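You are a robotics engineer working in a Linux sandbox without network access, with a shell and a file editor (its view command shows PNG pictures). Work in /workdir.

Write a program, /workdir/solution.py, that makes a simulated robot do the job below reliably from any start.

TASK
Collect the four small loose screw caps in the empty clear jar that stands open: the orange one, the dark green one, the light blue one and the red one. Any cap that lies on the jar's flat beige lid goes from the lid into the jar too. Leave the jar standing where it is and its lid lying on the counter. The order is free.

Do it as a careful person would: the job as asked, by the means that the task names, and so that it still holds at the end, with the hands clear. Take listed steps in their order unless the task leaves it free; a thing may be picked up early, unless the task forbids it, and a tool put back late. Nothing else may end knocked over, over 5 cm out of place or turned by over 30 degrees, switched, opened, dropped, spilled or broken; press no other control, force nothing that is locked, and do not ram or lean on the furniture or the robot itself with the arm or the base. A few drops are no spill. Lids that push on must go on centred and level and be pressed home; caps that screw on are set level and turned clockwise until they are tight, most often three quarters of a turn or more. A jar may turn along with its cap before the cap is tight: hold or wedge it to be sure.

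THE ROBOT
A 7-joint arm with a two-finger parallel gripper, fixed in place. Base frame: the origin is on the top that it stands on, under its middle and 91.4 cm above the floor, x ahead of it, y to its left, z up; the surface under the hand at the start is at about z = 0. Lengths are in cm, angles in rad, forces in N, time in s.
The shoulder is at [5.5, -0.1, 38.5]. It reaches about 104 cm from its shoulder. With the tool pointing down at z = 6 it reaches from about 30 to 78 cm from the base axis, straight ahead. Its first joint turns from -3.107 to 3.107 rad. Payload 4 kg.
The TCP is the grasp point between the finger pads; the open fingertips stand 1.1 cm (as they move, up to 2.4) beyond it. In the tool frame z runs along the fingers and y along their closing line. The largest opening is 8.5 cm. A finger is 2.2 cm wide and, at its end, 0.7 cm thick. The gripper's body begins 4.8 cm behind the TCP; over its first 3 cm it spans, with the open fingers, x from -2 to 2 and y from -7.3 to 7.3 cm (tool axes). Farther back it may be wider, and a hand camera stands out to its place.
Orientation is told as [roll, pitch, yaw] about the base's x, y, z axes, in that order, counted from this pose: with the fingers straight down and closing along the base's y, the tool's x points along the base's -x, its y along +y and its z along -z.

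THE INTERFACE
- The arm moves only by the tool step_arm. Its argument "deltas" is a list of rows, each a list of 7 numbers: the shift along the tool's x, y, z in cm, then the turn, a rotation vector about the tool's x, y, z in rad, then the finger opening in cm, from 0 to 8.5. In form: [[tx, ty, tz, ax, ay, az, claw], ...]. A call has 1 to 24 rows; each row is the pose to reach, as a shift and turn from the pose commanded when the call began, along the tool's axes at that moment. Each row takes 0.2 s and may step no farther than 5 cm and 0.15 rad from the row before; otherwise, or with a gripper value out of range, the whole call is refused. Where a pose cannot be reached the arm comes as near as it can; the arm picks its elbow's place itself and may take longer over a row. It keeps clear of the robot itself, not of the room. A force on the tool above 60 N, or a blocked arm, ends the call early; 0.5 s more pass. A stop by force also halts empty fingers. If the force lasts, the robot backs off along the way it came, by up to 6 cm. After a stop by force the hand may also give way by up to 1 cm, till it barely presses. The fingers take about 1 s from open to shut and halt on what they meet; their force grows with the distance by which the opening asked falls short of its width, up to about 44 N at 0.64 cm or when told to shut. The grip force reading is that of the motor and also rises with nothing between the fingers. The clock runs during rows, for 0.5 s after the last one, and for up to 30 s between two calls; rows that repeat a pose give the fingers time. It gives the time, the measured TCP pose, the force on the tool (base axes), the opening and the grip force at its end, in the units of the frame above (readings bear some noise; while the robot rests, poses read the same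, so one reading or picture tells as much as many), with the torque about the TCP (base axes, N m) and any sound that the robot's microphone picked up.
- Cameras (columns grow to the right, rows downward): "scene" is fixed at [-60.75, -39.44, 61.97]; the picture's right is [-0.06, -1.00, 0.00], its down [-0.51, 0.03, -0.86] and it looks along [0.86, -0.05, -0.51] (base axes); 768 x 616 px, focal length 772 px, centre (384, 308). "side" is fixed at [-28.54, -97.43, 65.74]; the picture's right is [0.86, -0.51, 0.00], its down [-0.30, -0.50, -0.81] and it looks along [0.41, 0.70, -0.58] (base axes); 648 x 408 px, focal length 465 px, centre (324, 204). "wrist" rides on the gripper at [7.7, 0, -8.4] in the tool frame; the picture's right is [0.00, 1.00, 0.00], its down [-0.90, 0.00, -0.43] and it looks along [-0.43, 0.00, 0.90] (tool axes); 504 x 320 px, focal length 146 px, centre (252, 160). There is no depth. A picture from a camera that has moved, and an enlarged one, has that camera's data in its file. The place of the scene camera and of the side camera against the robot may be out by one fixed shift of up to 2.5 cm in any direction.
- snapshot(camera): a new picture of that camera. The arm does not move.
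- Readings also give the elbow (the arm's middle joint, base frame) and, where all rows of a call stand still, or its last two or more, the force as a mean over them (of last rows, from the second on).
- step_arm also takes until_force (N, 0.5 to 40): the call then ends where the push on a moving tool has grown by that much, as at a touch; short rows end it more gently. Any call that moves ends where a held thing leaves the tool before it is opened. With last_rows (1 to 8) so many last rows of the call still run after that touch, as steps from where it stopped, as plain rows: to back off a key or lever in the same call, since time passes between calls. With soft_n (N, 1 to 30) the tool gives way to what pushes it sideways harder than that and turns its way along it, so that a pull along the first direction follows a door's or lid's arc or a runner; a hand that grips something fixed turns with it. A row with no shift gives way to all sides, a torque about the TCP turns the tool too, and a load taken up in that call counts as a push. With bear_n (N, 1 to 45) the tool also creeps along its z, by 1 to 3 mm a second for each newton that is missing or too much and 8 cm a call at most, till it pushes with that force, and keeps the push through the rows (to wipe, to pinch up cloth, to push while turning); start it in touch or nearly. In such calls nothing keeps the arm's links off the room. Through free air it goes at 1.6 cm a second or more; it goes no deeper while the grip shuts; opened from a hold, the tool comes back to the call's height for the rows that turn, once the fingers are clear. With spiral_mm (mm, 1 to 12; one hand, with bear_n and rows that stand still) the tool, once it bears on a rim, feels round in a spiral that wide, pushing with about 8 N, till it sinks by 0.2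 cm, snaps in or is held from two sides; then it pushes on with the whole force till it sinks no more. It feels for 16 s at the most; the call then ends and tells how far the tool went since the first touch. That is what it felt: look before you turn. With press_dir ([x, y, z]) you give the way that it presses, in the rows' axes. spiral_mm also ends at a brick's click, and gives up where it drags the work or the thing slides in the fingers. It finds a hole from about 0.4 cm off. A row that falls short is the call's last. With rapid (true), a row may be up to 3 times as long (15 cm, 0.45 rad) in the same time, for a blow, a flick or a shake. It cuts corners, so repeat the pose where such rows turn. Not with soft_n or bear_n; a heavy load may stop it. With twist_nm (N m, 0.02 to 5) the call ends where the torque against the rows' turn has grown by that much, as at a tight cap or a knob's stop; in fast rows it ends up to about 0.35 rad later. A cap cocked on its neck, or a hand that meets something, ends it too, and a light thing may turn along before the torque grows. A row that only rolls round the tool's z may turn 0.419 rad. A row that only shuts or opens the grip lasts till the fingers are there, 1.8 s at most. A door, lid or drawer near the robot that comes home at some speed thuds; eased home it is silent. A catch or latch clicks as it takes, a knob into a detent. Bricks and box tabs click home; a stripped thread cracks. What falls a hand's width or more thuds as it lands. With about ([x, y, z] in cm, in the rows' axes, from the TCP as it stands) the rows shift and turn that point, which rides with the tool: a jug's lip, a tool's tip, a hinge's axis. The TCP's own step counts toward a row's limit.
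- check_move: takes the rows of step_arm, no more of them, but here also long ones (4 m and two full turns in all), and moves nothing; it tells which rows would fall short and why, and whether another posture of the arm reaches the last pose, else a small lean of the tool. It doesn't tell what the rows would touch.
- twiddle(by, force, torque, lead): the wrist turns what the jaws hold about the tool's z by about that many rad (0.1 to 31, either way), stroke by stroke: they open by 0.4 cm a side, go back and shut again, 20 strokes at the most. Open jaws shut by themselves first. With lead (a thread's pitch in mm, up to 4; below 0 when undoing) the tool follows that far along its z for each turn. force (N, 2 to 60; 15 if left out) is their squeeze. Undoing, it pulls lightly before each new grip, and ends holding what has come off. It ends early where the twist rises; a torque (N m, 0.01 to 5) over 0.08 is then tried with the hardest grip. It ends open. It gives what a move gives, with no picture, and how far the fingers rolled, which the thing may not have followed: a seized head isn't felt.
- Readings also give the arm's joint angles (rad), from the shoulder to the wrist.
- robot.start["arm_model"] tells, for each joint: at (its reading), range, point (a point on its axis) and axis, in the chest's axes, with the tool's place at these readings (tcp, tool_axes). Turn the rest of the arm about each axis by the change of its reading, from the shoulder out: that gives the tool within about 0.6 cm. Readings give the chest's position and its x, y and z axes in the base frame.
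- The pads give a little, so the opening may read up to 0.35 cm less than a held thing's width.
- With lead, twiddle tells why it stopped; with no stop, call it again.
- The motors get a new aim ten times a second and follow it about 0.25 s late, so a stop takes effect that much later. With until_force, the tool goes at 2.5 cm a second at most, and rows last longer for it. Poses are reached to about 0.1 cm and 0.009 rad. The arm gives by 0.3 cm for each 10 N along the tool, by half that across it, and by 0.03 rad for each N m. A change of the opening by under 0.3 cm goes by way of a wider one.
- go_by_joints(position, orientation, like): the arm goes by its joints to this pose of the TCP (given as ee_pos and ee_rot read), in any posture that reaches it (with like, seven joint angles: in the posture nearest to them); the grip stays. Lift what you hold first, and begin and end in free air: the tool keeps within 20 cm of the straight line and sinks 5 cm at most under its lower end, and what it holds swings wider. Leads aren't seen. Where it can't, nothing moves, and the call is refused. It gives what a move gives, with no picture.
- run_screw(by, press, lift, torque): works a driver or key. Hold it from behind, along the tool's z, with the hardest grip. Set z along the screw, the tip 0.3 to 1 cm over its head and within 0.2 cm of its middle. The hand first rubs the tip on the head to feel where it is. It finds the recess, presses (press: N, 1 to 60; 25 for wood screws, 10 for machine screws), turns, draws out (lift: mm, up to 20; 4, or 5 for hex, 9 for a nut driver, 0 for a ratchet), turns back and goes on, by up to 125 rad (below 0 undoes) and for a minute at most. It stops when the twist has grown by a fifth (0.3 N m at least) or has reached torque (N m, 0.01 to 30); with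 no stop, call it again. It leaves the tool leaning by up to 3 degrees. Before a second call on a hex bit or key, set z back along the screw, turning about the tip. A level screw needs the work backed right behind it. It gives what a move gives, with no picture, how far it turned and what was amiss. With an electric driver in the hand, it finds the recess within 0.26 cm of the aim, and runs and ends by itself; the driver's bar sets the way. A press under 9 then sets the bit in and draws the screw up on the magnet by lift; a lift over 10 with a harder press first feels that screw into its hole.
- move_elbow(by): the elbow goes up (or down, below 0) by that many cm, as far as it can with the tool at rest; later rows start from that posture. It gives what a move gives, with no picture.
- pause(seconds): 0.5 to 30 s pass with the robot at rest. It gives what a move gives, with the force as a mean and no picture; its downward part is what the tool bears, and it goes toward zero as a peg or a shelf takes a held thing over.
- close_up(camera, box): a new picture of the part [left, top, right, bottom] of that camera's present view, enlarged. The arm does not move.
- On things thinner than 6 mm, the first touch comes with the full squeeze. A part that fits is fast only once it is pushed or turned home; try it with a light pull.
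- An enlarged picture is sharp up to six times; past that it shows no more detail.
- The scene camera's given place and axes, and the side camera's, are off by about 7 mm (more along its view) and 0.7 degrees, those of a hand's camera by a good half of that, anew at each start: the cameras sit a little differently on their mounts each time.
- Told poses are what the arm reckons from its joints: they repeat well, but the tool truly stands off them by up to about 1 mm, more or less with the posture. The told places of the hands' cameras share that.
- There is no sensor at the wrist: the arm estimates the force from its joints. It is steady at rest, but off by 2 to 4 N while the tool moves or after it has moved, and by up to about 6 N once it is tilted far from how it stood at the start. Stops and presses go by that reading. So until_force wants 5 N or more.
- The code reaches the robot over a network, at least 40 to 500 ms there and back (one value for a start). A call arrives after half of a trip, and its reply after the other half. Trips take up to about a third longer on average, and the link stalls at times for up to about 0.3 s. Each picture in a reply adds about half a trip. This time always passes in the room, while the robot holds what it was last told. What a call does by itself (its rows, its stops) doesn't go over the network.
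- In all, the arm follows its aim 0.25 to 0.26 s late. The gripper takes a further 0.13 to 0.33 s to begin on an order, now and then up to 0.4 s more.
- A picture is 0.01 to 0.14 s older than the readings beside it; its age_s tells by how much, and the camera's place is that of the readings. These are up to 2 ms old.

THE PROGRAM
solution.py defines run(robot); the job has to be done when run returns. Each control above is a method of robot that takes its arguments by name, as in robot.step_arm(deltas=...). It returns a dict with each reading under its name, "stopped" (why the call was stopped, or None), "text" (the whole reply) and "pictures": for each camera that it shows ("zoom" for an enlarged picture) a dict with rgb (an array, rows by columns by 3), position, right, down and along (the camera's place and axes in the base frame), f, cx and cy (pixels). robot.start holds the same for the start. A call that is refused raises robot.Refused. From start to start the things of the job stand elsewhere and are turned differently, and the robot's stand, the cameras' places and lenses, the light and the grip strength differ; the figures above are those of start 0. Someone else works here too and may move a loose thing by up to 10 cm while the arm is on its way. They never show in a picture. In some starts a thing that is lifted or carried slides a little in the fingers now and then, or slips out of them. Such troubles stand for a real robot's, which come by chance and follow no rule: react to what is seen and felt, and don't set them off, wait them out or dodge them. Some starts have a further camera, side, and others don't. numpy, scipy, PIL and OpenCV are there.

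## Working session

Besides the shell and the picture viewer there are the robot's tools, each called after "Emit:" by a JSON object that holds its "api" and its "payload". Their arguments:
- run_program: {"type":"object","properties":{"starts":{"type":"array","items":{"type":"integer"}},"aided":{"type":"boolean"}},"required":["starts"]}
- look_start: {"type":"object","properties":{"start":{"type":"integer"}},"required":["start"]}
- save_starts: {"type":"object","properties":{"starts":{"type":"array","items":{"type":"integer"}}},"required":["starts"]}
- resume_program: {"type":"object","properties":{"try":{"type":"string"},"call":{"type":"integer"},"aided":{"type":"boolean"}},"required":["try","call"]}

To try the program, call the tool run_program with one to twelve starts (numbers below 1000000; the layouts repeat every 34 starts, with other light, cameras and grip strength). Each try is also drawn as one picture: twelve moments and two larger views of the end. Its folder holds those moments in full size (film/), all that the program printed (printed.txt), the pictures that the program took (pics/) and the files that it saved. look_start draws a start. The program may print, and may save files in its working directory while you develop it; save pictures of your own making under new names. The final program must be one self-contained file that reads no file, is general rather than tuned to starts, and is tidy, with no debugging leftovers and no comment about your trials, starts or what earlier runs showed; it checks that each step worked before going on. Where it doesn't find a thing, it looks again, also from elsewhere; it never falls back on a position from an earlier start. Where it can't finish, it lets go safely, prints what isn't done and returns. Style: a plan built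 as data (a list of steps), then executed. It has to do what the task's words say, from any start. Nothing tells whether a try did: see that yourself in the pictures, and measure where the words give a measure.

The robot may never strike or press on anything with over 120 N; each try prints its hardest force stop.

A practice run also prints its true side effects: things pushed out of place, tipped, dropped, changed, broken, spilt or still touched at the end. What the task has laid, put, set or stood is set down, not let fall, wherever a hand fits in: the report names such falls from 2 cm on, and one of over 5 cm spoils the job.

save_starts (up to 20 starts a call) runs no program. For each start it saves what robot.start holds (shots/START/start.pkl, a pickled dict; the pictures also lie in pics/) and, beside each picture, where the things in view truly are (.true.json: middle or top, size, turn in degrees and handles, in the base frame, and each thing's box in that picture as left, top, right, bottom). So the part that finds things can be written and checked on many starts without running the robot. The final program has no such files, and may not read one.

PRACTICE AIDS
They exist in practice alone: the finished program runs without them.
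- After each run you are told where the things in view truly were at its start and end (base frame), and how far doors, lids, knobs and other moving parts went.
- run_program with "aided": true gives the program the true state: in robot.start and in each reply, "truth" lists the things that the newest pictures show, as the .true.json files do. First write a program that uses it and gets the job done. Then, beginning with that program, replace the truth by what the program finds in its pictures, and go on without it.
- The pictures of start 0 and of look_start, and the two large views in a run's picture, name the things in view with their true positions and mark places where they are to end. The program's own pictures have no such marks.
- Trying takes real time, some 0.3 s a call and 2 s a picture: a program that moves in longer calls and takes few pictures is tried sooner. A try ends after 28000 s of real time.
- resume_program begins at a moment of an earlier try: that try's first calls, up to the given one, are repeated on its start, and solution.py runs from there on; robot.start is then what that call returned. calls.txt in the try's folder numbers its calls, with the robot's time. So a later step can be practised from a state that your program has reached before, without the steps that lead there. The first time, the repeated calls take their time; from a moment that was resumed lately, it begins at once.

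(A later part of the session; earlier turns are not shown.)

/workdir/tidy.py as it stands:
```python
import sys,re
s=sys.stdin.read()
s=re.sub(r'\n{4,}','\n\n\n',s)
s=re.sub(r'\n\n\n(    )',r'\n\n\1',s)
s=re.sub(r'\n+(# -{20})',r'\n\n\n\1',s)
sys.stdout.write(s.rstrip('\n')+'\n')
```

Emit:
{"api": "run_program", "payload": {"starts": [324,325,326,327,328,329,330,331,332,333], "aided": false}}

```text
start 324: the program ran to its end; ended at 155 s after 77 calls; force stops 0; side effects: none; picture: runs/018_start324/film.png
truly, at the start (base frame, cm): orange bottle cap middle [3.0, -42.0, 2.3], turned -90.0 degrees; clear jar middle [1.0, -57.0, 7.9], turned -90.0 degrees; lid middle [3.0, -38.2, 2.3], turned -90.0 degrees; lid middle [-6.0, -47.0, 0.9], turned -90.0 degrees; lid middle [0.0, -69.0, 1.4], turned -90.0 degrees; kettle lid middle [33.1, -33.5, 21.5], turned to -0.0 degrees (shut 0.0, open 82.0)
truly, at the end (base frame, cm): orange bottle cap middle [1.0, -56.8, 5.8], turned -90.0 degrees; clear jar middle [1.0, -57.0, 7.9], turned -90.0 degrees; lid middle [0.8, -59.7, 3.3], turned 73.0 degrees; lid middle [1.1, -56.5, 1.3], turned -88.0 degrees; lid middle [1.0, -55.8, 3.6], turned -94.0 degrees; kitchen scale tare button middle [14.4, -67.5, 1.9], slid to -0.0 (shut 0.0, open 0.2); slice of bread middle [16.9, -82.0, 1.9]; kitchen scale middle [23.0, -62.0, 0.9], turned -90.0 degrees; bread board middle [17.0, -82.0, 0.6], turned -90.0 degrees; lid middle [3.0, -40.0, 0.7], turned -90.0 degrees
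truly, parts that move: kettle lid turns from 0 (shut) to 82 (open) degrees: -0 at the start, -0 to -0 on the way, -0 at the end; kettle switch turns from 0 (shut) to 14 (open) degrees: 0 at the start, 0 to 0 on the way, 0 at the end; kitchen scale tare button slides from 0 (shut) to 2 (open) mm: -0 at the start, -0 to -0 on the way, -0 at the end; toaster cancel button slides from 0 (shut) to 2 (open) mm: -0 at the start, -0 to -0 on the way, -0 at the end; toaster browning dial turns from 0 (shut) to 250 (open) degrees: 100 at the start, 100 to 100 on the way, 100 at the end
All four caps are in the jar.

start 325: the program ran to its end; ended at 130 s after 77 calls; force stops 0; side effects: none; picture: runs/018_start325/film.png
truly, at the start (base frame, cm): orange bottle cap middle [3.0, -37.0, 2.3], turned -90.0 degrees; clear jar middle [1.0, -52.0, 7.9], turned -90.0 degrees; lid middle [3.0, -33.2, 2.3], turned -90.0 degrees; lid middle [-6.0, -42.0, 0.9], turned -90.0 degrees; lid middle [0.0, -64.0, 1.4], turned -90.0 degrees
truly, at the end (base frame, cm): orange bottle cap middle [1.0, -51.9, 7.4], turned -94.0 degrees; clear jar middle [1.0, -52.0, 7.9], turned -90.0 degrees; lid middle [0.9, -52.0, 5.8], turned -90.0 degrees; lid middle [0.9, -51.9, 1.3], turned -89.0 degrees; lid middle [1.0, -52.0, 3.6], turned -94.0 degrees; kitchen scale tare button middle [14.4, -62.5, 1.9], slid to -0.0 (shut 0.0, open 0.2); slice of bread middle [16.9, -77.0, 1.9]; kitchen scale middle [23.0, -57.0, 0.9], turned -90.0 degrees; bread board middle [17.0, -77.0, 0.6], turned -90.0 degrees; lid middle [3.0, -35.0, 0.7], turned -90.0 degrees; lid middle [41.5, -50.0, 15.4], turned -90.0 degrees
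truly, parts that move: kettle lid turns from 0 (shut) to 82 (open) degrees: -0 at the start, -0 to -0 on the way, -0 at the end; kettle switch turns from 0 (shut) to 14 (open) degrees: 0 at the start, 0 to 0 on the way, 0 at the end; kitchen scale tare button slides from 0 (shut) to 2 (open) mm: -0 at the start, -0 to -0 on the way, -0 at the end; toaster cancel button slides from 0 (shut) to 2 (open) mm: -0 at the start, -0 to -0 on the way, -0 at the end; toaster browning dial turns from 0 (shut) to 250 (open) degrees: 100 at the start, 100 to 100 on the way, 100 at the end; plate drawer slides from 0 (shut) to 450 (open) mm: 0 at the start, 0 to 0 on the way, 0 at the end
All four caps are in the jar.

start 326: the program ran to its end; ended at 129 s after 77 calls; force stops 0; side effects: none; picture: runs/018_start326/film.png
truly, at the start (base frame, cm): orange bottle cap middle [3.0, -42.0, 2.3], turned -90.0 degrees; clear jar middle [1.0, -57.0, 7.9], turned -90.0 degrees; lid middle [3.0, -38.2, 2.3], turned -90.0 degrees; lid middle [-6.0, -47.0, 0.9], turned -90.0 degrees; lid middle [0.0, -69.0, 1.4], turned -90.0 degrees; kettle lid middle [33.0, -33.6, 21.5], turned to -0.0 degrees (shut 0.0, open 82.0); kettle middle [33.0, -36.4, 11.4], turned -90.0 degrees; kettle switch middle [23.3, -38.8, 3.8], turned to 0.0 degrees (shut 0.0, open 14.0)
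truly, at the end (base frame, cm): orange bottle cap middle [1.1, -57.3, 7.4], turned -92.0 degrees; clear jar middle [1.0, -57.0, 7.9], turned -90.0 degrees; lid middle [1.1, -57.0, 5.8], turned -85.0 degrees; lid middle [1.1, -57.0, 1.3], turned -89.0 degrees; lid middle [1.2, -57.1, 3.6], turned -93.0 degrees; kitchen scale tare button middle [14.4, -67.5, 1.9], slid to -0.0 (shut 0.0, open 0.2); slice of bread middle [16.9, -82.0, 1.9]; kitchen scale middle [23.0, -62.0, 0.9], turned -90.0 degrees; bread board middle [17.0, -82.0, 0.6], turned -90.0 degrees; lid middle [3.0, -40.0, 0.7], turned -90.0 degrees; lid middle [41.5, -55.0, 15.4], turned -90.0 degrees; oil bottle middle [39.7, -65.6, 10.9], turned 133.0 degrees
truly, parts that move: kettle lid turns from 0 (shut) to 82 (open) degrees: -0 at the start, -0 to -0 on the way, -0 at the end; kettle switch turns from 0 (shut) to 14 (open) degrees: 0 at the start, 0 to 0 on the way, 0 at the end; kitchen scale tare button slides from 0 (shut) to 2 (open) mm: -0 at the start, -0 to -0 on the way, -0 at the end; toaster browning dial turns from 0 (shut) to 250 (open) degrees: 100 at the start, 100 to 100 on the way, 100 at the end; toaster cancel button slides from 0 (shut) to 2 (open) mm: -0 at the start, -0 to -0 on the way, -0 at the end
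All four caps are in the jar.

start 327: the program ran to its end; ended at 133 s after 77 calls; force stops 0; side effects: none; picture: runs/018_start327/film.png
truly, at the start (base frame, cm): orange bottle cap middle [3.0, -37.0, 2.3], turned -90.0 degrees; clear jar middle [1.0, -52.0, 7.9], turned -90.0 degrees; lid middle [3.0, -33.2, 2.3], turned -90.0 degrees; lid middle [-6.0, -42.0, 0.9], turned -90.0 degrees; lid middle [0.0, -64.0, 1.4], turned -90.0 degrees
truly, at the end (base frame, cm): orange bottle cap middle [0.9, -51.1, 5.8], turned -95.0 degrees; clear jar middle [1.0, -52.0, 7.9], turned -90.0 degrees; lid middle [-1.6, -51.1, 2.0], turned -105.0 degrees; lid middle [1.2, -52.0, 1.3], turned -88.0 degrees; lid middle [1.1, -51.7, 3.6], turned -94.0 degrees; kitchen scale tare button middle [14.4, -62.5, 1.9], slid to -0.0 (shut 0.0, open 0.2); slice of bread middle [16.9, -77.0, 1.9]; kitchen scale middle [23.0, -57.0, 0.9], turned -90.0 degrees; bread board middle [17.0, -77.0, 0.6], turned -90.0 degrees; lid middle [3.0, -35.0, 0.7], turned -90.0 degrees
truly, parts that move: kettle lid turns from 0 (shut) to 82 (open) degrees: -0 at the start, -0 to -0 on the way, -0 at the end; kettle switch turns from 0 (shut) to 14 (open) degrees: 0 at the start, 0 to 0 on the way, 0 at the end; kitchen scale tare button slides from 0 (shut) to 2 (open) mm: -0 at the start, -0 to -0 on the way, -0 at the end; toaster cancel button slides from 0 (shut) to 2 (open) mm: -0 at the start, -0 to -0 on the way, -0 at the end; toaster browning dial turns from 0 (shut) to 250 (open) degrees: 100 at the start, 100 to 100 on the way, 100 at the end; plate drawer slides from 0 (shut) to 450 (open) mm: 0 at the start, 0 to 0 on the way, 0 at the end
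All four caps are in the jar.

start 328: the program ran to its end; ended at 135 s after 77 calls; force stops 0; side effects: none; picture: runs/018_start328/film.png
truly, at the start (base frame, cm): orange bottle cap middle [3.0, -37.0, 2.3], turned -90.0 degrees; clear jar middle [1.0, -52.0, 7.9], turned -90.0 degrees; lid middle [3.0, -33.2, 2.3], turned -90.0 degrees; lid middle [-6.0, -42.0, 0.9], turned -90.0 degrees; lid middle [0.0, -64.0, 1.4], turned -90.0 degrees; kettle lid middle [33.0, -28.6, 21.5], turned to -0.0 degrees (shut 0.0, open 82.0); lid middle [3.0, -35.0, 0.8], turned -90.0 degrees; kettle switch middle [23.3, -33.8, 3.8], turned to 0.0 degrees (shut 0.0, open 14.0); kitchen scale tare button middle [14.4, -62.5, 1.9], slid to -0.0 (shut 0.0, open 0.2); lid middle [41.5, -50.0, 15.4], turned -90.0 degrees; kitchen scale middle [23.0, -57.0, 0.9], turned -90.0 degrees; kettle middle [33.0, -31.4, 11.4], turned -90.0 degrees
truly, at the end (base frame, cm): orange bottle cap middle [0.9, -51.9, 7.4], turned -94.0 degrees; clear jar middle [1.0, -52.0, 7.9], turned -90.0 degrees; lid middle [1.0, -52.0, 5.8], turned -89.0 degrees; lid middle [1.1, -52.0, 1.3], turned -87.0 degrees; lid middle [1.1, -52.1, 3.6], turned -94.0 degrees; kitchen scale tare button middle [14.4, -62.5, 1.9], slid to -0.0 (shut 0.0, open 0.2); slice of bread middle [16.9, -77.0, 1.9]; kitchen scale middle [23.0, -57.0, 0.9], turned -90.0 degrees; bread board middle [17.0, -77.0, 0.6], turned -90.0 degrees; lid middle [3.0, -35.0, 0.7], turned -90.0 degrees; lid middle [41.5, -50.0, 15.4], turned -90.0 degrees
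truly, parts that move: kettle lid turns from 0 (shut) to 82 (open) degrees: -0 at the start, -0 to -0 on the way, -0 at the end; kettle switch turns from 0 (shut) to 14 (open) degrees: 0 at the start, 0 to 0 on the way, 0 at the end; kitchen scale tare button slides from 0 (shut) to 2 (open) mm: -0 at the start, -0 to -0 on the way, -0 at the end; toaster cancel button slides from 0 (shut) to 2 (open) mm: -0 at the start, -0 to -0 on the way, -0 at the end; toaster browning dial turns from 0 (shut) to 250 (open) degrees: 100 at the start, 100 to 100 on the way, 100 at the end
All four caps are in the jar.

start 329: the program ran to its end; ended at 127 s after 77 calls; force stops 0; side effects: none; picture: runs/018_start329/film.png
truly, at the start (base frame, cm): orange bottle cap middle [3.0, -37.0, 2.3], turned -90.0 degrees; clear jar middle [1.0, -52.0, 7.9], turned -90.0 degrees; lid middle [3.0, -33.2, 2.3], turned -90.0 degrees; lid middle [-6.0, -42.0, 0.9], turned -90.0 degrees; lid middle [0.0, -64.0, 1.4], turned -90.0 degrees; kettle lid middle [33.0, -28.6, 21.5], turned to -0.0 degrees (shut 0.0, open 82.0); lid middle [41.5, -50.0, 15.4], turned -90.0 degrees; kettle switch middle [23.3, -33.8, 3.8], turned to 0.0 degrees (shut 0.0, open 14.0); kettle middle [33.0, -31.4, 11.4], turned -90.0 degrees; lid middle [3.0, -35.0, 0.8], turned -90.0 degrees; kitchen scale tare button middle [14.4, -62.5, 1.9], slid to -0.0 (shut 0.0, open 0.2); kitchen scale middle [23.0, -57.0, 0.9], turned -90.0 degrees; jar of rice middle [41.5, -50.0, 7.9], turned -90.0 degrees
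truly, at the end (base frame, cm): orange bottle cap middle [1.1, -52.0, 7.4], turned -90.0 degrees; clear jar middle [1.0, -52.0, 7.9], turned -90.0 degrees; lid middle [1.1, -52.0, 5.8], turned -90.0 degrees; lid middle [1.0, -52.0, 1.3], turned -88.0 degrees; lid middle [1.1, -52.1, 3.6], turned -95.0 degrees; kitchen scale tare button middle [14.4, -62.5, 1.9], slid to -0.0 (shut 0.0, open 0.2); slice of bread middle [16.9, -77.0, 1.9]; kitchen scale middle [23.0, -57.0, 0.9], turned -90.0 degrees; bread board middle [17.0, -77.0, 0.6], turned -90.0 degrees; lid middle [3.0, -35.0, 0.7], turned -90.0 degrees
truly, parts that move: kettle lid turns from 0 (shut) to 82 (open) degrees: -0 at the start, -0 to -0 on the way, -0 at the end; kettle switch turns from 0 (shut) to 14 (open) degrees: 0 at the start, 0 to 0 on the way, 0 at the end; kitchen scale tare button slides from 0 (shut) to 2 (open) mm: -0 at the start, -0 to -0 on the way, -0 at the end; toaster cancel button slides from 0 (shut) to 2 (open) mm: -0 at the start, -0 to -0 on the way, -0 at the end; toaster browning dial turns from 0 (shut) to 250 (open) degrees: 100 at the start, 100 to 100 on the way, 100 at the end
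All four caps are in the jar.

start 330: the program ran to its end; ended at 142 s after 84 calls; force stops 0; side effects: none; picture: runs/018_start330/film.png
truly, at the start (base frame, cm): orange bottle cap middle [3.0, -32.0, 2.3], turned -90.0 degrees; clear jar middle [1.0, -47.0, 7.9], turned -90.0 degrees; lid middle [3.0, -28.2, 2.3], turned -90.0 degrees; lid middle [-6.0, -37.0, 0.9], turned -90.0 degrees; lid middle [0.0, -59.0, 1.4], turned -90.0 degrees; lid middle [41.5, -45.0, 15.4], turned -90.0 degrees; kettle lid middle [33.0, -23.6, 21.5], turned to -0.0 degrees (shut 0.0, open 82.0); jar of rice middle [41.5, -45.0, 7.9], turned -90.0 degrees; kettle middle [33.0, -26.4, 11.4], turned -90.0 degrees; kettle base plug middle [48.8, -14.0, 21.6], turned -90.0 degrees; oil bottle middle [42.2, -57.2, 10.9], turned 65.0 degrees; kettle switch middle [23.3, -28.8, 3.8], turned to 0.0 degrees (shut 0.0, open 14.0); kettle base middle [33.0, -23.2, 1.2], turned -90.0 degrees; kitchen scale middle [23.0, -52.0, 0.9], turned -90.0 degrees; kettle base cord middle [46.4, -14.6, 6.8]; lid middle [40.0, -3.0, 13.4], turned -90.0 degrees
truly, at the end (base frame, cm): orange bottle cap middle [1.2, -47.4, 5.8], turned -94.0 degrees; clear jar middle [1.0, -47.0, 7.9], turned -90.0 degrees; lid middle [-1.9, -46.9, 2.0], turned -92.0 degrees; lid middle [1.0, -47.1, 1.3], turned -89.0 degrees; lid middle [0.9, -46.9, 3.6], turned -96.0 degrees; kitchen scale tare button middle [14.4, -57.5, 1.9], slid to -0.0 (shut 0.0, open 0.2); slice of bread middle [16.9, -72.0, 1.9]; kitchen scale middle [23.0, -52.0, 0.9], turned -90.0 degrees; bread board middle [17.0, -72.0, 0.6], turned -90.0 degrees; lid middle [3.0, -30.0, 0.7], turned -90.0 degrees
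truly, parts that move: kettle lid turns from 0 (shut) to 82 (open) degrees: -0 at the start, -0 to -0 on the way, -0 at the end; kettle switch turns from 0 (shut) to 14 (open) degrees: 0 at the start, 0 to 0 on the way, 0 at the end; kitchen scale tare button slides from 0 (shut) to 2 (open) mm: -0 at the start, -0 to -0 on the way, -0 at the end; toaster cancel button slides from 0 (shut) to 2 (open) mm: -0 at the start, -0 to -0 on the way, -0 at the end
All four caps are in the jar.

start 331: the program ran to its end; ended at 139 s after 77 calls; force stops 0; side effects: none; picture: runs/018_start331/film.png
truly, at the start (base frame, cm): orange bottle cap middle [3.0, -37.0, 2.3], turned -90.0 degrees; clear jar middle [1.0, -52.0, 7.9], turned -90.0 degrees; lid middle [3.0, -33.2, 2.3], turned -90.0 degrees; lid middle [-6.0, -42.0, 0.9], turned -90.0 degrees; lid middle [0.0, -64.0, 1.4], turned -90.0 degrees; lid middle [3.0, -35.0, 0.8], turned -90.0 degrees
truly, at the end (base frame, cm): orange bottle cap middle [1.4, -52.0, 3.8], turned 161.0 degrees; clear jar middle [1.0, -52.0, 7.9], turned -90.0 degrees; lid middle [2.8, -54.0, 3.9], turned -174.0 degrees; lid middle [1.8, -52.7, 1.3], turned -90.0 degrees; lid middle [-1.0, -50.4, 2.2], turned -127.0 degrees; kitchen scale tare button middle [14.4, -62.5, 1.9], slid to -0.0 (shut 0.0, open 0.2); slice of bread middle [16.9, -77.0, 1.9]; kitchen scale middle [23.0, -57.0, 0.9], turned -90.0 degrees; bread board middle [17.0, -77.0, 0.6], turned -90.0 degrees; lid middle [3.0, -35.0, 0.7], turned -90.0 degrees
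truly, parts that move: kettle lid turns from 0 (shut) to 82 (open) degrees: -0 at the start, -0 to -0 on the way, -0 at the end; kettle switch turns from 0 (shut) to 14 (open) degrees: 0 at the start, 0 to 0 on the way, 0 at the end; kitchen scale tare button slides from 0 (shut) to 2 (open) mm: -0 at the start, -0 to -0 on the way, -0 at the end; toaster cancel button slides from 0 (shut) to 2 (open) mm: -0 at the start, -0 to -0 on the way, -0 at the end; toaster browning dial turns from 0 (shut) to 250 (open) degrees: 100 at the start, 100 to 100 on the way, 100 at the end
All four caps are in the jar.

start 332: the program ran to its end; ended at 136 s after 76 calls; force stops 0; side effects: none; picture: runs/018_start332/film.png
truly, at the start (base frame, cm): orange bottle cap middle [3.0, -37.0, 2.3], turned -90.0 degrees; clear jar middle [1.0, -52.0, 7.9], turned -90.0 degrees; lid middle [3.0, -33.2, 2.3], turned -90.0 degrees; lid middle [-6.0, -42.0, 0.9], turned -90.0 degrees; lid middle [0.0, -64.0, 1.4], turned -90.0 degrees; kettle lid middle [33.1, -28.5, 21.5], turned to -0.0 degrees (shut 0.0, open 82.0); kettle middle [33.0, -31.3, 11.4], turned -90.0 degrees; kettle switch middle [23.3, -33.8, 3.8], turned to 0.0 degrees (shut 0.0, open 14.0); lid middle [41.5, -50.0, 15.4], turned -90.0 degrees; lid middle [3.0, -35.0, 0.8], turned -90.0 degrees; kettle base plug middle [48.8, -19.0, 21.6], turned -90.0 degrees; kettle base middle [33.0, -28.2, 1.2], turned -90.0 degrees; lid middle [40.0, -8.0, 13.4], turned -90.0 degrees; jar of rice middle [41.5, -50.0, 7.9], turned -90.0 degrees; measuring jug middle [22.0, -5.0, 7.3], turned -70.0 degrees; kitchen scale middle [23.0, -57.0, 0.9], turned -90.0 degrees
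truly, at the end (base frame, cm): orange bottle cap middle [0.7, -51.6, 7.4], turned -95.0 degrees; clear jar middle [1.0, -52.0, 7.9], turned -90.0 degrees; lid middle [0.9, -51.8, 5.8], turned -93.0 degrees; lid middle [0.9, -52.1, 1.3], turned -88.0 degrees; lid middle [0.8, -51.9, 3.6], turned -93.0 degrees; kitchen scale tare button middle [14.4, -62.5, 1.9], slid to -0.0 (shut 0.0, open 0.2); slice of bread middle [16.9, -77.0, 1.9]; kitchen scale middle [23.0, -57.0, 0.9], turned -90.0 degrees; bread board middle [17.0, -77.0, 0.6], turned -90.0 degrees; lid middle [3.0, -35.0, 0.7], turned -90.0 degrees
truly, parts that move: kettle lid turns from 0 (shut) to 82 (open) degrees: -0 at the start, -0 to -0 on the way, -0 at the end; kettle switch turns from 0 (shut) to 14 (open) degrees: 0 at the start, 0 to 0 on the way, 0 at the end; kitchen scale tare button slides from 0 (shut) to 2 (open) mm: -0 at the start, -0 to -0 on the way, -0 at the end; toaster browning dial turns from 0 (shut) to 250 (open) degrees: 100 at the start, 100 to 100 on the way, 100 at the end; toaster cancel button slides from 0 (shut) to 2 (open) mm: -0 at the start, -0 to -0 on the way, -0 at the end; plate drawer slides from 0 (shut) to 450 (open) mm: 0 at the start, 0 to 0 on the way, 0 at the end
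All four caps are in the jar.

start 333: the program ran to its end; ended at 53 s after 19 calls; force stops 0; side effects: none; picture: runs/018_start333/film.png
truly, at the start (base frame, cm): orange bottle cap middle [3.0, -32.0, 2.3], turned -90.0 degrees; clear jar middle [1.0, -47.0, 7.9], turned -90.0 degrees; lid middle [3.0, -28.2, 2.3], turned -90.0 degrees; lid middle [-6.0, -37.0, 0.9], turned -90.0 degrees; lid middle [0.0, -59.0, 1.4], turned -90.0 degrees; kettle lid middle [33.1, -23.5, 21.5], turned to -0.0 degrees (shut 0.0, open 82.0); kettle base plug middle [48.8, -14.0, 21.6], turned -90.0 degrees; kettle middle [33.0, -26.3, 11.4], turned -90.0 degrees; kettle base cord middle [46.4, -14.6, 6.8]; lid middle [41.5, -45.0, 15.4], turned -90.0 degrees; lid middle [40.0, -3.0, 13.4], turned -90.0 degrees; kettle base middle [33.0, -23.2, 1.2], turned -90.0 degrees; jar of rice middle [41.5, -45.0, 7.9], turned -90.0 degrees; jar of ground coffee middle [40.0, -3.0, 6.9], turned -90.0 degrees; kettle switch middle [23.3, -28.8, 3.8], turned to 0.0 degrees (shut 0.0, open 14.0); oil bottle middle [41.2, -54.8, 10.9], turned 12.0 degrees
truly, at the end (base frame, cm): orange bottle cap middle [3.0, -32.0, 2.3], turned -90.0 degrees; clear jar middle [1.0, -47.0, 7.9], turned -90.0 degrees; lid middle [3.0, -28.2, 2.3], turned -90.0 degrees; lid middle [-6.0, -37.0, 0.9], turned -90.0 degrees; lid middle [0.0, -59.0, 1.4], turned -90.0 degrees; kettle lid middle [33.1, -23.5, 21.5], turned to -0.0 degrees (shut 0.0, open 82.0); kettle base plug middle [48.8, -14.0, 21.6], turned -90.0 degrees; kettle middle [33.0, -26.3, 11.4], turned -90.0 degrees; kettle base cord middle [46.4, -14.6, 6.8]; lid middle [41.5, -45.0, 15.4], turned -90.0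 degrees; lid middle [40.0, -3.0, 13.4], turned -90.0 degrees; kettle base middle [33.0, -23.2, 1.2], turned -90.0 degrees; jar of rice middle [41.5, -45.0, 7.9], turned -90.0 degrees; jar of ground coffee middle [40.0, -3.0, 6.9], turned -90.0 degrees; kettle switch middle [23.3, -28.8, 3.8], turned to 0.0 degrees (shut 0.0, open 14.0); oil bottle middle [41.2, -54.8, 10.9], turned 12.0 degrees
truly, parts that move: kettle lid turns from 0 (shut) to 82 (open) degrees: -0 at the start, -0 to -0 on the way, -0 at the end; kettle switch turns from 0 (shut) to 14 (open) degrees: 0 at the start, 0 to 0 on the way, 0 at the end
overlook: the arm has no safe way there
overlook: the arm has no safe way there
overlook: the arm has no safe way there
overlook: the arm has no safe way there
overlook: the arm has no safe way there
overlook: the arm has no safe way there
Not done: given up at the step 'overlook'.
Not done: not seen in the jar: light blue cap, red cap, dark green cap, orange cap.
```

View /workdir/runs/018_start333/film.png

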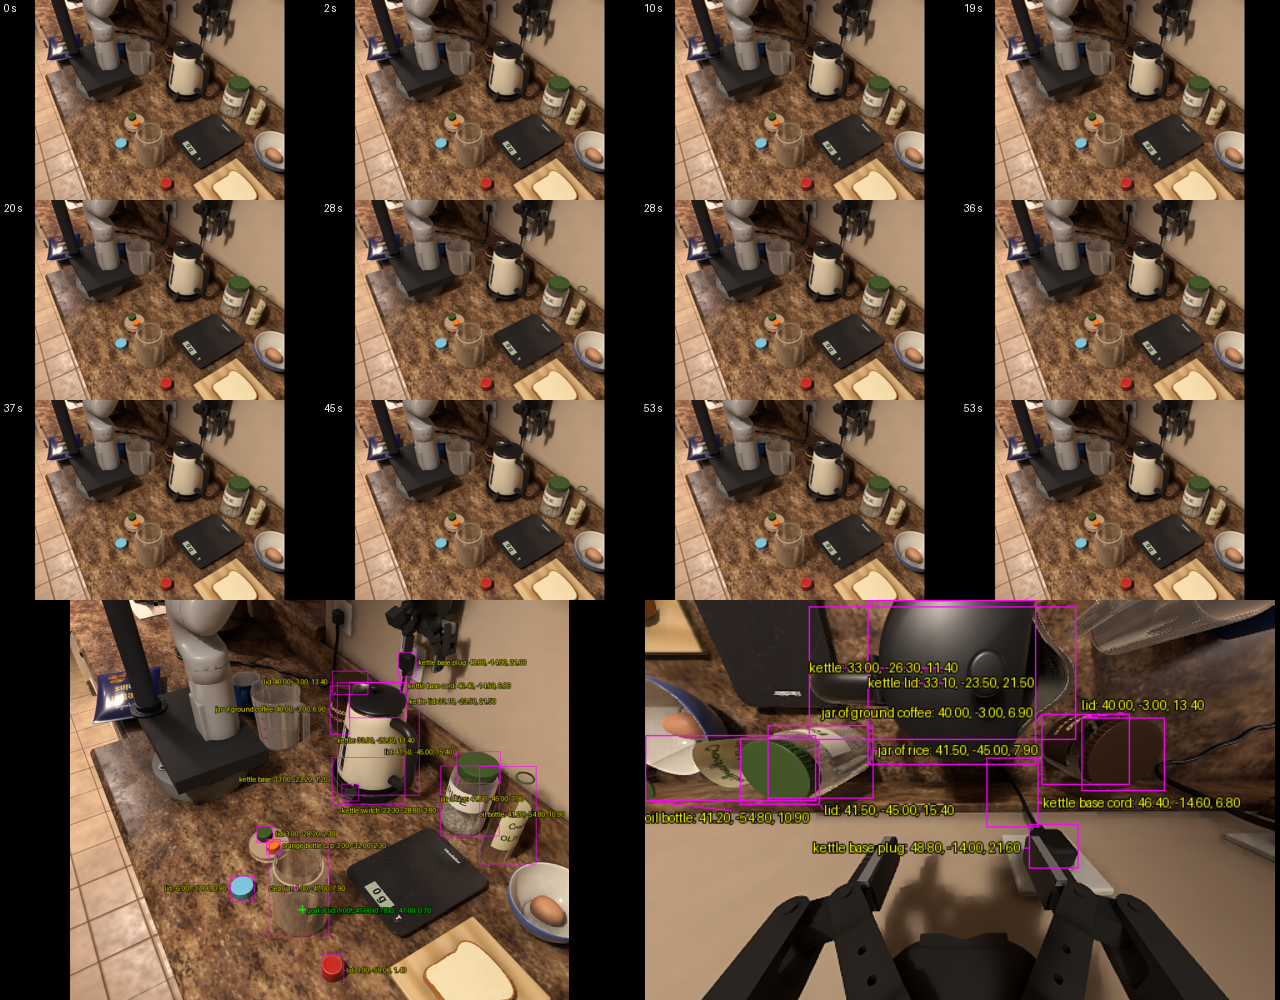

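```bash
cd /workdir && cat runs/018_start333/calls.txt | cut -c1-400; ls runs/018_start333 runs/018_start333/pics; ls; ls src; cat build.sh mk.sh
```

```text
1 1.4 s step_arm
2 1.8 s snapshot
3 3.0 s snapshot
4 10.2 s step_arm
5 10.7 s snapshot
6 11.7 s snapshot
7 19.0 s step_arm
8 19.6 s snapshot
9 20.6 s snapshot
10 27.6 s step_arm
11 28.1 s snapshot
12 29.1 s snapshot
13 36.1 s step_arm
14 36.6 s snapshot
15 37.6 s snapshot
16 44.6 s step_arm
17 45.2 s snapshot
18 46.3 s snapshot
19 53.2 s step_arm
runs/018_start333:
calls.txt
film
film.png
pics
printed.txt
solution.py

runs/018_start333/pics:
000_scene.json
000_scene.png
000_side.json
000_side.png
000_wrist.json
000_wrist.png
002_scene.json
002_scene.png
003_side.json
003_side.png
006_scene.json
006_scene.png
007_side.json
007_side.png
010_scene.json
010_scene.png
011_side.json
011_side.png
014_scene.json
014_scene.png
015_side.json
015_side.png
018_scene.json
018_scene.png
019_side.json
019_side.png
022_scene.json
022_scene.png
023_side.json
023_side.png
build.sh
data.py
dev_collect.py
dev_fault.py
ed.py
explore1.py
good_v1.py
good_v2.py
handview.py
head0.py
kin0.py
lib0.py
mk.sh
parts.py
pics
rep.sh
runs
sheet.py
shots
show.py
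solution.py
src
start0
t_band.py
t_cal.py
t_col.py
t_det.py
t_f1.py
t_f2.py
t_f3.py
t_f4.py
t_f5.py
t_injar.py
t_injar2.py
t_injar3.py
t_jar.py
t_lid.py
t_lid2.py
t_map.py
t_or.py
t_route.py
t_scene.py
t_seq.py
tidy.py
view
p0_head.py
p0b_things.py
p1_arm.py
p2_motion.py
p3a_view.py
p3b_find.py
p4_grasp.py
p5_job.py
#!/bin/bash
# usage: build.sh [dev wrapper]
cd /workdir
cat src/p0_head.py src/p0b_things.py src/p1_arm.py src/p2_motion.py src/p3a_view.py src/p3b_find.py src/p4_grasp.py src/p5_job.py "$@" | python3 tidy.py > solution.py
python3 -c "import solution" && wc -l solution.py
#!/bin/bash
# usage: mk.sh "<python list of scenarios>"
cd /workdir; python3 - "$1" <<'P'
import sys
open('/tmp/w.py','w').write(open('dev_fault.py').read().replace('__SCEN__',sys.argv[1]))
P
./build.sh /tmp/w.py
```

```bash
cd /workdir && sed -n 1,430p solution.py
```

```text
"""Collect four loose screw caps in the open clear jar.

Lengths are in cm, angles in rad and forces in N, in the robot's base frame.
"""
from collections import Counter
from contextlib import suppress
from dataclasses import dataclass, replace
from functools import cached_property
from itertools import combinations
from typing import Callable

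import cv2
import numpy as np
from scipy.optimize import least_squares
from scipy.spatial.transform import Rotation

INF = 1e3
UP = np.array([0.0, 0.0, 1.0])
TOOL_DOWN = np.diag([-1.0, 1.0, -1.0])
YAWS = np.radians(np.arange(-180, 180, 15))


class Setback(Exception):
    """A step did not work; the message tells what was seen or felt."""


def turn(rotvec):
    return Rotation.from_rotvec(rotvec).as_matrix()


def turn_between(start, end):
    """The rotation vector, in base axes, that takes one orientation to another."""
    return Rotation.from_matrix(end @ start.T).as_rotvec()


def tool_axes(yaw, lean=0.0):
    """Fingers down, turned by yaw, the wrist leaning toward the camera's side."""
    return turn([0, 0, yaw]) @ turn([0, -lean, 0]) @ TOOL_DOWN


def at_height(point, height):
    return np.array([point[0], point[1], height])


def apart(a, b):
    """The level distance between points."""
    return np.linalg.norm((a - b)[..., :2], axis=-1)


def box_distance(points, low, high):
    """Signed distance of points from an axis-aligned box."""
    out = np.maximum(np.asarray(low) - points, points - np.asarray(high))
    return np.linalg.norm(np.maximum(out, 0), axis=-1) + np.minimum(out.max(-1), 0)


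# ---------------------------------------------------------------- the things

@dataclass(frozen=True)
class Thing:
    """An upright cylinder; one that is not clear has a tint.

    A tint scores a colour from about 0, for the counter, up to about 1, for the thing.
    It is given how much redder, bluer and lighter than the counter the colour is, in log units.
    """
    name: str
    diameter: float
    height: float
    tint: Callable = None


def blue_tint(red, blue, light):
    return np.minimum(-2.5 * red - 0.8, 3 * blue - 0.2)


def red_tint(red, blue, light):
    return np.minimum(red + blue, 2 * red)


def green_tint(red, blue, light):
    return np.minimum.reduce([-1.2 * (red + blue), -1.8 * red, 0.6 - 2 * blue])


def orange_tint(red, blue, light):
    return np.minimum(red - blue + 0.4 * light, 0.5 - red - 2.5 * blue)


def pale_tint(red, blue, light):
    return light


LID = Thing("lid", 8.2, 1.5, pale_tint)
JAR = Thing("jar", 9.6, 15.8)
RING_RADIUS, RING_HEIGHT = 3.92, 14.55  # the pale ring that shows in the jar's neck

# The widest goes in first, so that no cap hides a later one in the jar.
CAPS = (Thing("light blue cap", 4.2, 1.8, blue_tint), Thing("red cap", 3.6, 2.8, red_tint),
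        Thing("dark green cap", 3.2, 1.6, green_tint), Thing("orange cap", 2.7, 1.6, orange_tint))

HOVER_HEIGHT = JAR.height + 6.5
SURVEY_HEIGHT = 32.0


# ---------------------------------------------------------------- the arm

# The fixed work cell as boxes (low corner, high corner).
CUPBOARDS = ((17, -INF, 68.5), (INF, INF, INF))
BACK_WALL = ((49.5, -INF, -INF), (INF, INF, INF))
APPLIANCE_ROW = ((21, -INF, -INF), (INF, INF, 25))
STAND = ((-14, -14, -INF), (14, INF, 13))
MAST = ((-12, 10, -INF), (2, INF, INF))
COUNTER = ((-INF, -INF, -INF), (INF, INF, 17))
FURNITURE = (CUPBOARDS, BACK_WALL, APPLIANCE_ROW, STAND, MAST)
ROOM = FURNITURE + (COUNTER,)
WORKTOP = ((-25, -90, -INF), (21, -14, INF))  # the free part of the counter
WORKTOP_MIDDLE = np.mean(WORKTOP, 0)

# Balls that cover the arm: (from joint, to joint, part of the way, shift along the hinge, radius).
LINK_BALLS = ((1, 3, 0.75, 0, 6.0), (3, 3, 0, 2.5, 5.2), (3, 3, 0, -2.5, 5.2), (3, 5, 0.3, 0, 6.0),
              (3, 5, 0.65, 0, 5.0), (5, 5, 0, 1.5, 4.5), (5, 5, 0, -1.5, 4.5))
ROOM_MARGIN, ROOM_COMFORT = 2.5, 10.0
JOINT_MARGIN, JOINT_COMFORT = 0.06, 0.5


@dataclass
class Pose:
    """A tool pose in free air, and how far the tool is to go straight down from it."""
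    position: np.ndarray
    axes: np.ndarray
    dip: float = 0.0


class Kinematics:
    """The arm's geometry, its distance from the room and its ways of moving."""

    def __init__(self, start):
        model = start["arm_model"]
        chest = np.array(start["chest axes"]).T
        origin = np.array(start["chest position"])
        self.zero = np.array(model["at"])
        self.low, self.high = np.array(model["range"]).T
        self.points = np.array(model["point"]) @ chest.T + origin
        axes = np.array(model["axis"]) @ chest.T
        self.axes = axes / np.linalg.norm(axes, axis=1, keepdims=True)
        self.crosses = np.cross(np.eye(3), self.axes[:, None])
        self.tcp = chest @ model["tcp"] + origin
        self.tool = chest @ np.array(model["tool_axes"]).T
        shoulder, elbow, wrist = self.points[[1, 3, 5]]
        self.wrist = self.tool.T @ (wrist - self.tcp)
        self.reach = np.linalg.norm(elbow - shoulder) + np.linalg.norm(wrist - elbow)

    def forward(self, q):
        """TCP, tool axes, joint points and joint axes of one posture or many."""
        angles = (np.asarray(q) - self.zero)[..., None, None]
        turns = np.eye(3) + np.sin(angles) * self.crosses + (1 - np.cos(angles)) * (self.crosses @ self.crosses)
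        rot = np.broadcast_to(np.eye(3), turns.shape[:-3] + (3, 3))
        shift = np.zeros(3)
        points, axes = [], []
        for i, point in enumerate(self.points):
            points.append(rot @ point + shift)
            axes.append(rot @ self.axes[i])
            rot = rot @ turns[..., i, :, :]
            shift = points[-1] - rot @ point
        return rot @ self.tcp + shift, rot @ self.tool, np.stack(points, -2), np.stack(axes, -2)

    @staticmethod
    def room_gaps(joints, hinges):
        """The distance of each link ball from each box of the room."""
        a, b, part, shift, radius = map(np.array, zip(*LINK_BALLS))
        balls = joints[..., a, :] + part[:, None] * (joints[..., b, :] - joints[..., a, :])
        balls = balls + shift[:, None] * hinges[..., b, :]
        return np.concatenate([box_distance(balls, *box) - radius for box in ROOM], -1)

    def joint_gaps(self, q):
        return np.minimum(q - self.low, self.high - q)

    def is_free(self, start, path):
        """Whether a path keeps off the room and the joints' ends, or gets no nearer."""
        room = np.minimum(self.room_gaps(*self.forward(start)[2:]) - 0.2, ROOM_MARGIN)
        ends = np.minimum(self.joint_gaps(start) - 0.005, JOINT_MARGIN)
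        return bool((self.room_gaps(*self.forward(path)[2:]) > room).all() and (self.joint_gaps(path) > ends).all())

    def line_poses(self, q, position, axes, spin, step):
        """Tool poses on the straight way to a pose, with an extra spin about the vertical."""
        start, tool = self.forward(q)[:2]
        twist = turn_between(tool, axes)
        count = int(max(np.linalg.norm(position - start), 15 * np.linalg.norm(twist + spin * UP)) / step) + 3
        return [(start + part * (position - start), turn(part * spin * UP) @ turn(part * twist) @ tool)
                for part in np.linspace(0, 1, count)]

    def after_line(self, start, position, axes):
        """The posture in which step_arm ends a straight move, or None if that move is unsafe.

        The arm follows such a move with the least joint motion.
        """
        path = [start]
        for point, tool in self.line_poses(start, position, axes, 0.0, 1.0)[1:]:
            tcp, now, joints, hinges = self.forward(path[-1])
            jacobian = np.vstack([np.cross(hinges, tcp - joints).T, hinges.T])
            path.append(path[-1] + np.linalg.pinv(jacobian) @ np.r_[point - tcp, turn_between(now, tool)])
        path = np.array(path)
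        smooth = np.abs(np.diff(path, axis=0)).max() < 0.25
        return path[-1] if smooth and self.is_free(start, path) else None

    def eased(self, seed, position, axes):
        """The posture near seed for a tool pose that has most room; the tool yields to furniture."""
        def misfit(q):
            tcp, tool, joints, hinges = self.forward(q)
            room, ends = self.room_gaps(joints, hinges), self.joint_gaps(q)
            return np.r_[tcp - position, 60 * turn_between(axes, tool), 0.15 * (q - seed),
                         4 * np.maximum(ROOM_MARGIN + 0.8 - room, 0), 0.02 * np.maximum(ROOM_COMFORT - room, 0),
                         100 * np.maximum(2 * JOINT_MARGIN - ends, 0), 0.3 * np.maximum(JOINT_COMFORT - ends, 0)]

        return least_squares(misfit, seed, method="lm", ftol=1e-4, max_nfev=400).x

    def _is_direct(self, a, b):
        """Whether the joints can go straight from a to b with the tool near its own straight way."""
        parts = np.linspace(0, 1, 25)[:, None]
        path = a + parts * (b - a)
        tcp, tool = self.forward(path)[:2]
        straying = np.linalg.norm(tcp - (tcp[0] + parts * (tcp[-1] - tcp[0])), axis=1).max()
        sagging = min(tcp[0, 2], tcp[-1, 2]) - tcp[:, 2].min()
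        tipping = tool[:, 2, 2].max() - max(tool[0, 2, 2], tool[-1, 2, 2])
        return straying < 3 and sagging < 1 and tipping < 0.02 and self.is_free(a, path)

    def route(self, start, position, axes, spin=0.0):
        """A few postures for go_by_joints that lead safely to a tool pose, or None.

        An arm that stands too near the furniture first backs straight away from it.
        """
        stops = []
        tcp, tool, joints, hinges = self.forward(start)
        if self.room_gaps(joints, hinges).min() < ROOM_MARGIN - 0.5:
            start = self.eased(start, tcp, tool)
            stops.append(start)
        dense = [start]
        for pose in self.line_poses(start, position, axes, spin, 4.0):
            dense.append(self.eased(dense[-1], *pose))
        tcp, tool = self.forward(dense[-1])[:2]
        if np.linalg.norm(tcp - position) > 0.3 or np.linalg.norm(turn_between(tool, axes)) > 0.02:
            return None
        at = 0
        while at < len(dense) - 1:
            at = next((k for k in range(len(dense) - 1, at, -1) if self._is_direct(dense[at], dense[k])), None)
            if at is None:
                return None
            stops.append(dense[at])
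        return stops

    def way(self, start, pose):
        """The postures to pass by joints before a straight move to a pose, or None if no way is safe."""
        def goes_straight(q):
            q = self.after_line(q, pose.position, pose.axes)
            return q is not None and self.after_line(q, pose.position - pose.dip * UP, pose.axes) is not None

        if np.linalg.norm(pose.position + pose.axes @ self.wrist - self.points[1]) > self.reach:
            return None
        if goes_straight(start):
            return []
        routes = (self.route(start, pose.position, pose.axes, spin) for spin in (0, 2 * np.pi, -2 * np.pi))
        return next((stops for stops in routes if stops and goes_straight(stops[-1])), None)


TRAVEL_STEP, TURN_STEP, MAX_ROWS = 3.0, 0.12, 24
TOUCH_FORCE = 7.0
FULL_OPENING = 8.5


class Arm:
    """Moves the tool and the fingers, and keeps the newest readings."""

    def __init__(self, robot):
        self.robot = robot
        self.model = Kinematics(robot.start)
        self.reading = robot.start
        self.claw = FULL_OPENING

    @property
    def position(self):
        return np.array(self.reading["ee_pos"])

    @property
    def axes(self):
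        return Rotation.from_euler("xyz", self.reading["ee_rot"]).as_matrix() @ TOOL_DOWN

    @property
    def posture(self):
        return np.array(self.reading["joint angles"])

    @property
    def opening(self):
        return self.reading["opening"]

    def _take(self, reading):
        self.reading = reading
        if reading["stopped"]:
            raise Setback(f"the arm {reading['stopped']}")

    def grip(self, opening):
        self.claw = float(np.clip(opening, 0, FULL_OPENING))
        self._take(self.robot.step_arm(deltas=[[0, 0, 0, 0, 0, 0, self.claw]] * 3))

    def line(self, position, axes, feel=False):
        """Move straight to a pose; with feel, go slowly and stop at a touch."""
        guard = {"until_force": TOUCH_FORCE} if feel else {}
        while True:
            shift = self.axes.T @ (position - self.position)
            twist = self.axes.T @ turn_between(self.axes, axes)
            count = 1 + int(max(np.linalg.norm(shift) / TRAVEL_STEP, np.linalg.norm(twist) / TURN_STEP))
            parts = np.arange(1, min(count, MAX_ROWS) + 1) / count
            rows = [(part * np.r_[shift, twist]).tolist() + [self.claw] for part in parts]
            self._take(self.robot.step_arm(deltas=rows, **guard))
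            if count <= MAX_ROWS:
                break
        if np.linalg.norm(position - self.position) > 0.8:
            raise Setback("the arm fell short of its pose")

    def rise(self, height):
        if self.position[2] < height - 0.5:
            self.line(at_height(self.position, height), self.axes)

    def upright_axes(self):
        """All orientations with the fingers straight down, the nearest first."""
        return sorted(map(tool_axes, YAWS), key=lambda axes: np.linalg.norm(turn_between(self.axes, axes)))

    def travel(self, poses):
        """Go through free air to the first of these poses that can be reached safely, and return it."""
        for pose in poses:
            stops = self.model.way(self.posture, pose)
            if stops is None:
                continue
            for stop in stops:
                tcp, tool = self.model.forward(stop)[:2]
                angles = Rotation.from_matrix(tool @ TOOL_DOWN).as_euler("xyz").tolist()
                self._take(self.robot.go_by_joints(position=tcp.tolist(), orientation=angles, like=stop.tolist()))
            self.line(pose.position, pose.axes)
            return pose
        raise Setback("the arm has no safe way there")


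# ---------------------------------------------------------------- pictures

def on_worktop(points):
    return box_distance(points, *WORKTOP) < 0


@dataclass
class View:
    """A picture with its camera: place, axes (right, down, along as columns) and lens matrix."""
    rgb: np.ndarray
    origin: np.ndarray
    axes: np.ndarray
    lens: np.ndarray

    @classmethod
    def of(cls, picture):
        axes = np.column_stack([picture["right"], picture["down"], picture["along"]])
        lens = np.array([[picture["f"], 0, picture["cx"] - 0.5], [0, picture["f"], picture["cy"] - 0.5], [0, 0, 1]])
        return cls(picture["rgb"], np.array(picture["position"]), axes, lens)

    @property
    def size(self):
        return np.array(self.rgb.shape[1::-1])

    def remounted(self, error):
        """The same view with the camera shifted and turned, along and about its own axes."""
        return replace(self, origin=self.origin + self.axes @ error[:3], axes=self.axes @ turn(error[3:]))

    def pixels(self, points):
        seen = (points - self.origin) @ self.axes @ self.lens.T
        return seen[..., :2] / np.maximum(seen[..., 2:], 1e-3)

    def rays(self, pixels):
        rays = np.insert(np.asarray(pixels, float), 2, 1.0, axis=-1) @ np.linalg.inv(self.lens).T @ self.axes.T
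        return rays / np.linalg.norm(rays, axis=-1, keepdims=True)

    def on_level(self, pixels, height):
        rays = self.rays(pixels)
        return self.origin + rays * (height - self.origin[2]) / np.minimum(rays[..., 2:], -1e-3)

    def sample(self, image, points):
        """The values of an image of this view at a grid of points in the room; 0 outside of it."""
        pixels = self.pixels(points).reshape(len(points), -1, 2).astype(np.float32)
        return cv2.remap(image, pixels, None, cv2.INTER_LINEAR).reshape(points.shape[:-1] + image.shape[2:])

    @cached_property
    def lightness(self):
        return np.log(self.rgb.mean(-1, dtype=np.float32) + 10)

    @cached_property
    def colours(self):
        """How much redder, bluer and lighter than the counter each pixel is, whatever the light."""
        rgb = cv2.GaussianBlur(self.rgb.astype(np.float32), None, 0.8) + 4
        pixels = np.dstack(np.meshgrid(*map(np.arange, self.size)))[::4, ::4]
        counter = on_worktop(self.on_level(pixels, 0.0))
        spots = rgb[::4, ::4][counter] if counter.any() else rgb.reshape(-1, 3)
        red, green, blue = np.moveaxis(np.log(rgb / np.median(spots, axis=0)), -1, 0)
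        return red - green, blue - green, (red + green + blue) / 3


def level_grid(centre, reach, pitch, height):
    """A square grid of points on a level."""
    steps = np.arange(-reach, reach + pitch / 2, pitch)
    x, y = np.meshgrid(centre[0] + steps, centre[1] + steps)
    return np.dstack([x, y, np.full_like(x, height)])


def counter_matches(first, second, centre):
    """Pixels of two views that show the same specks of the counter."""
    reach, pitch = 25.0, 0.125
    grid = level_grid(centre, reach, pitch, 0.0)
    maps, shared = [], True
    for view in first, second:
        plan = view.sample(view.lightness, grid)
        specks = cv2.GaussianBlur(plan, None, 1) - cv2.GaussianBlur(plan, None, 6)
        maps.append(np.clip(128 + 300 * specks, 0, 255).astype(np.uint8))
        shared &= cv2.erode(plan, np.ones((31, 31))) > 0
    start = cv2.goodFeaturesToTrack(maps[0], 300, 0.01, 10, mask=shared.astype(np.uint8))
    if start is None:
        return np.zeros((2, 0, 2))
    end, found, _ = cv2.calcOpticalFlowPyrLK(maps[0], maps[1], start, None, maxLevel=2)
    back = cv2.calcOpticalFlowPyrLK(maps[1], maps[0], end, None, maxLevel=2)[0]
    good = (found > 0) & (np.linalg.norm(back - start, axis=-1) < 0.5)
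    return [view.pixels(grid[0, 0] + pitch * np.insert(spots[good], 2, 0, axis=1))
            for view, spots in ((first, start), (second, end))]


def mount_error(pairs):
    """How the wrist camera sits off its told place: the error that makes pairs of views agree on the counter."""
    usual = np.array([0.4] * 3 + [0.007] * 3)
```

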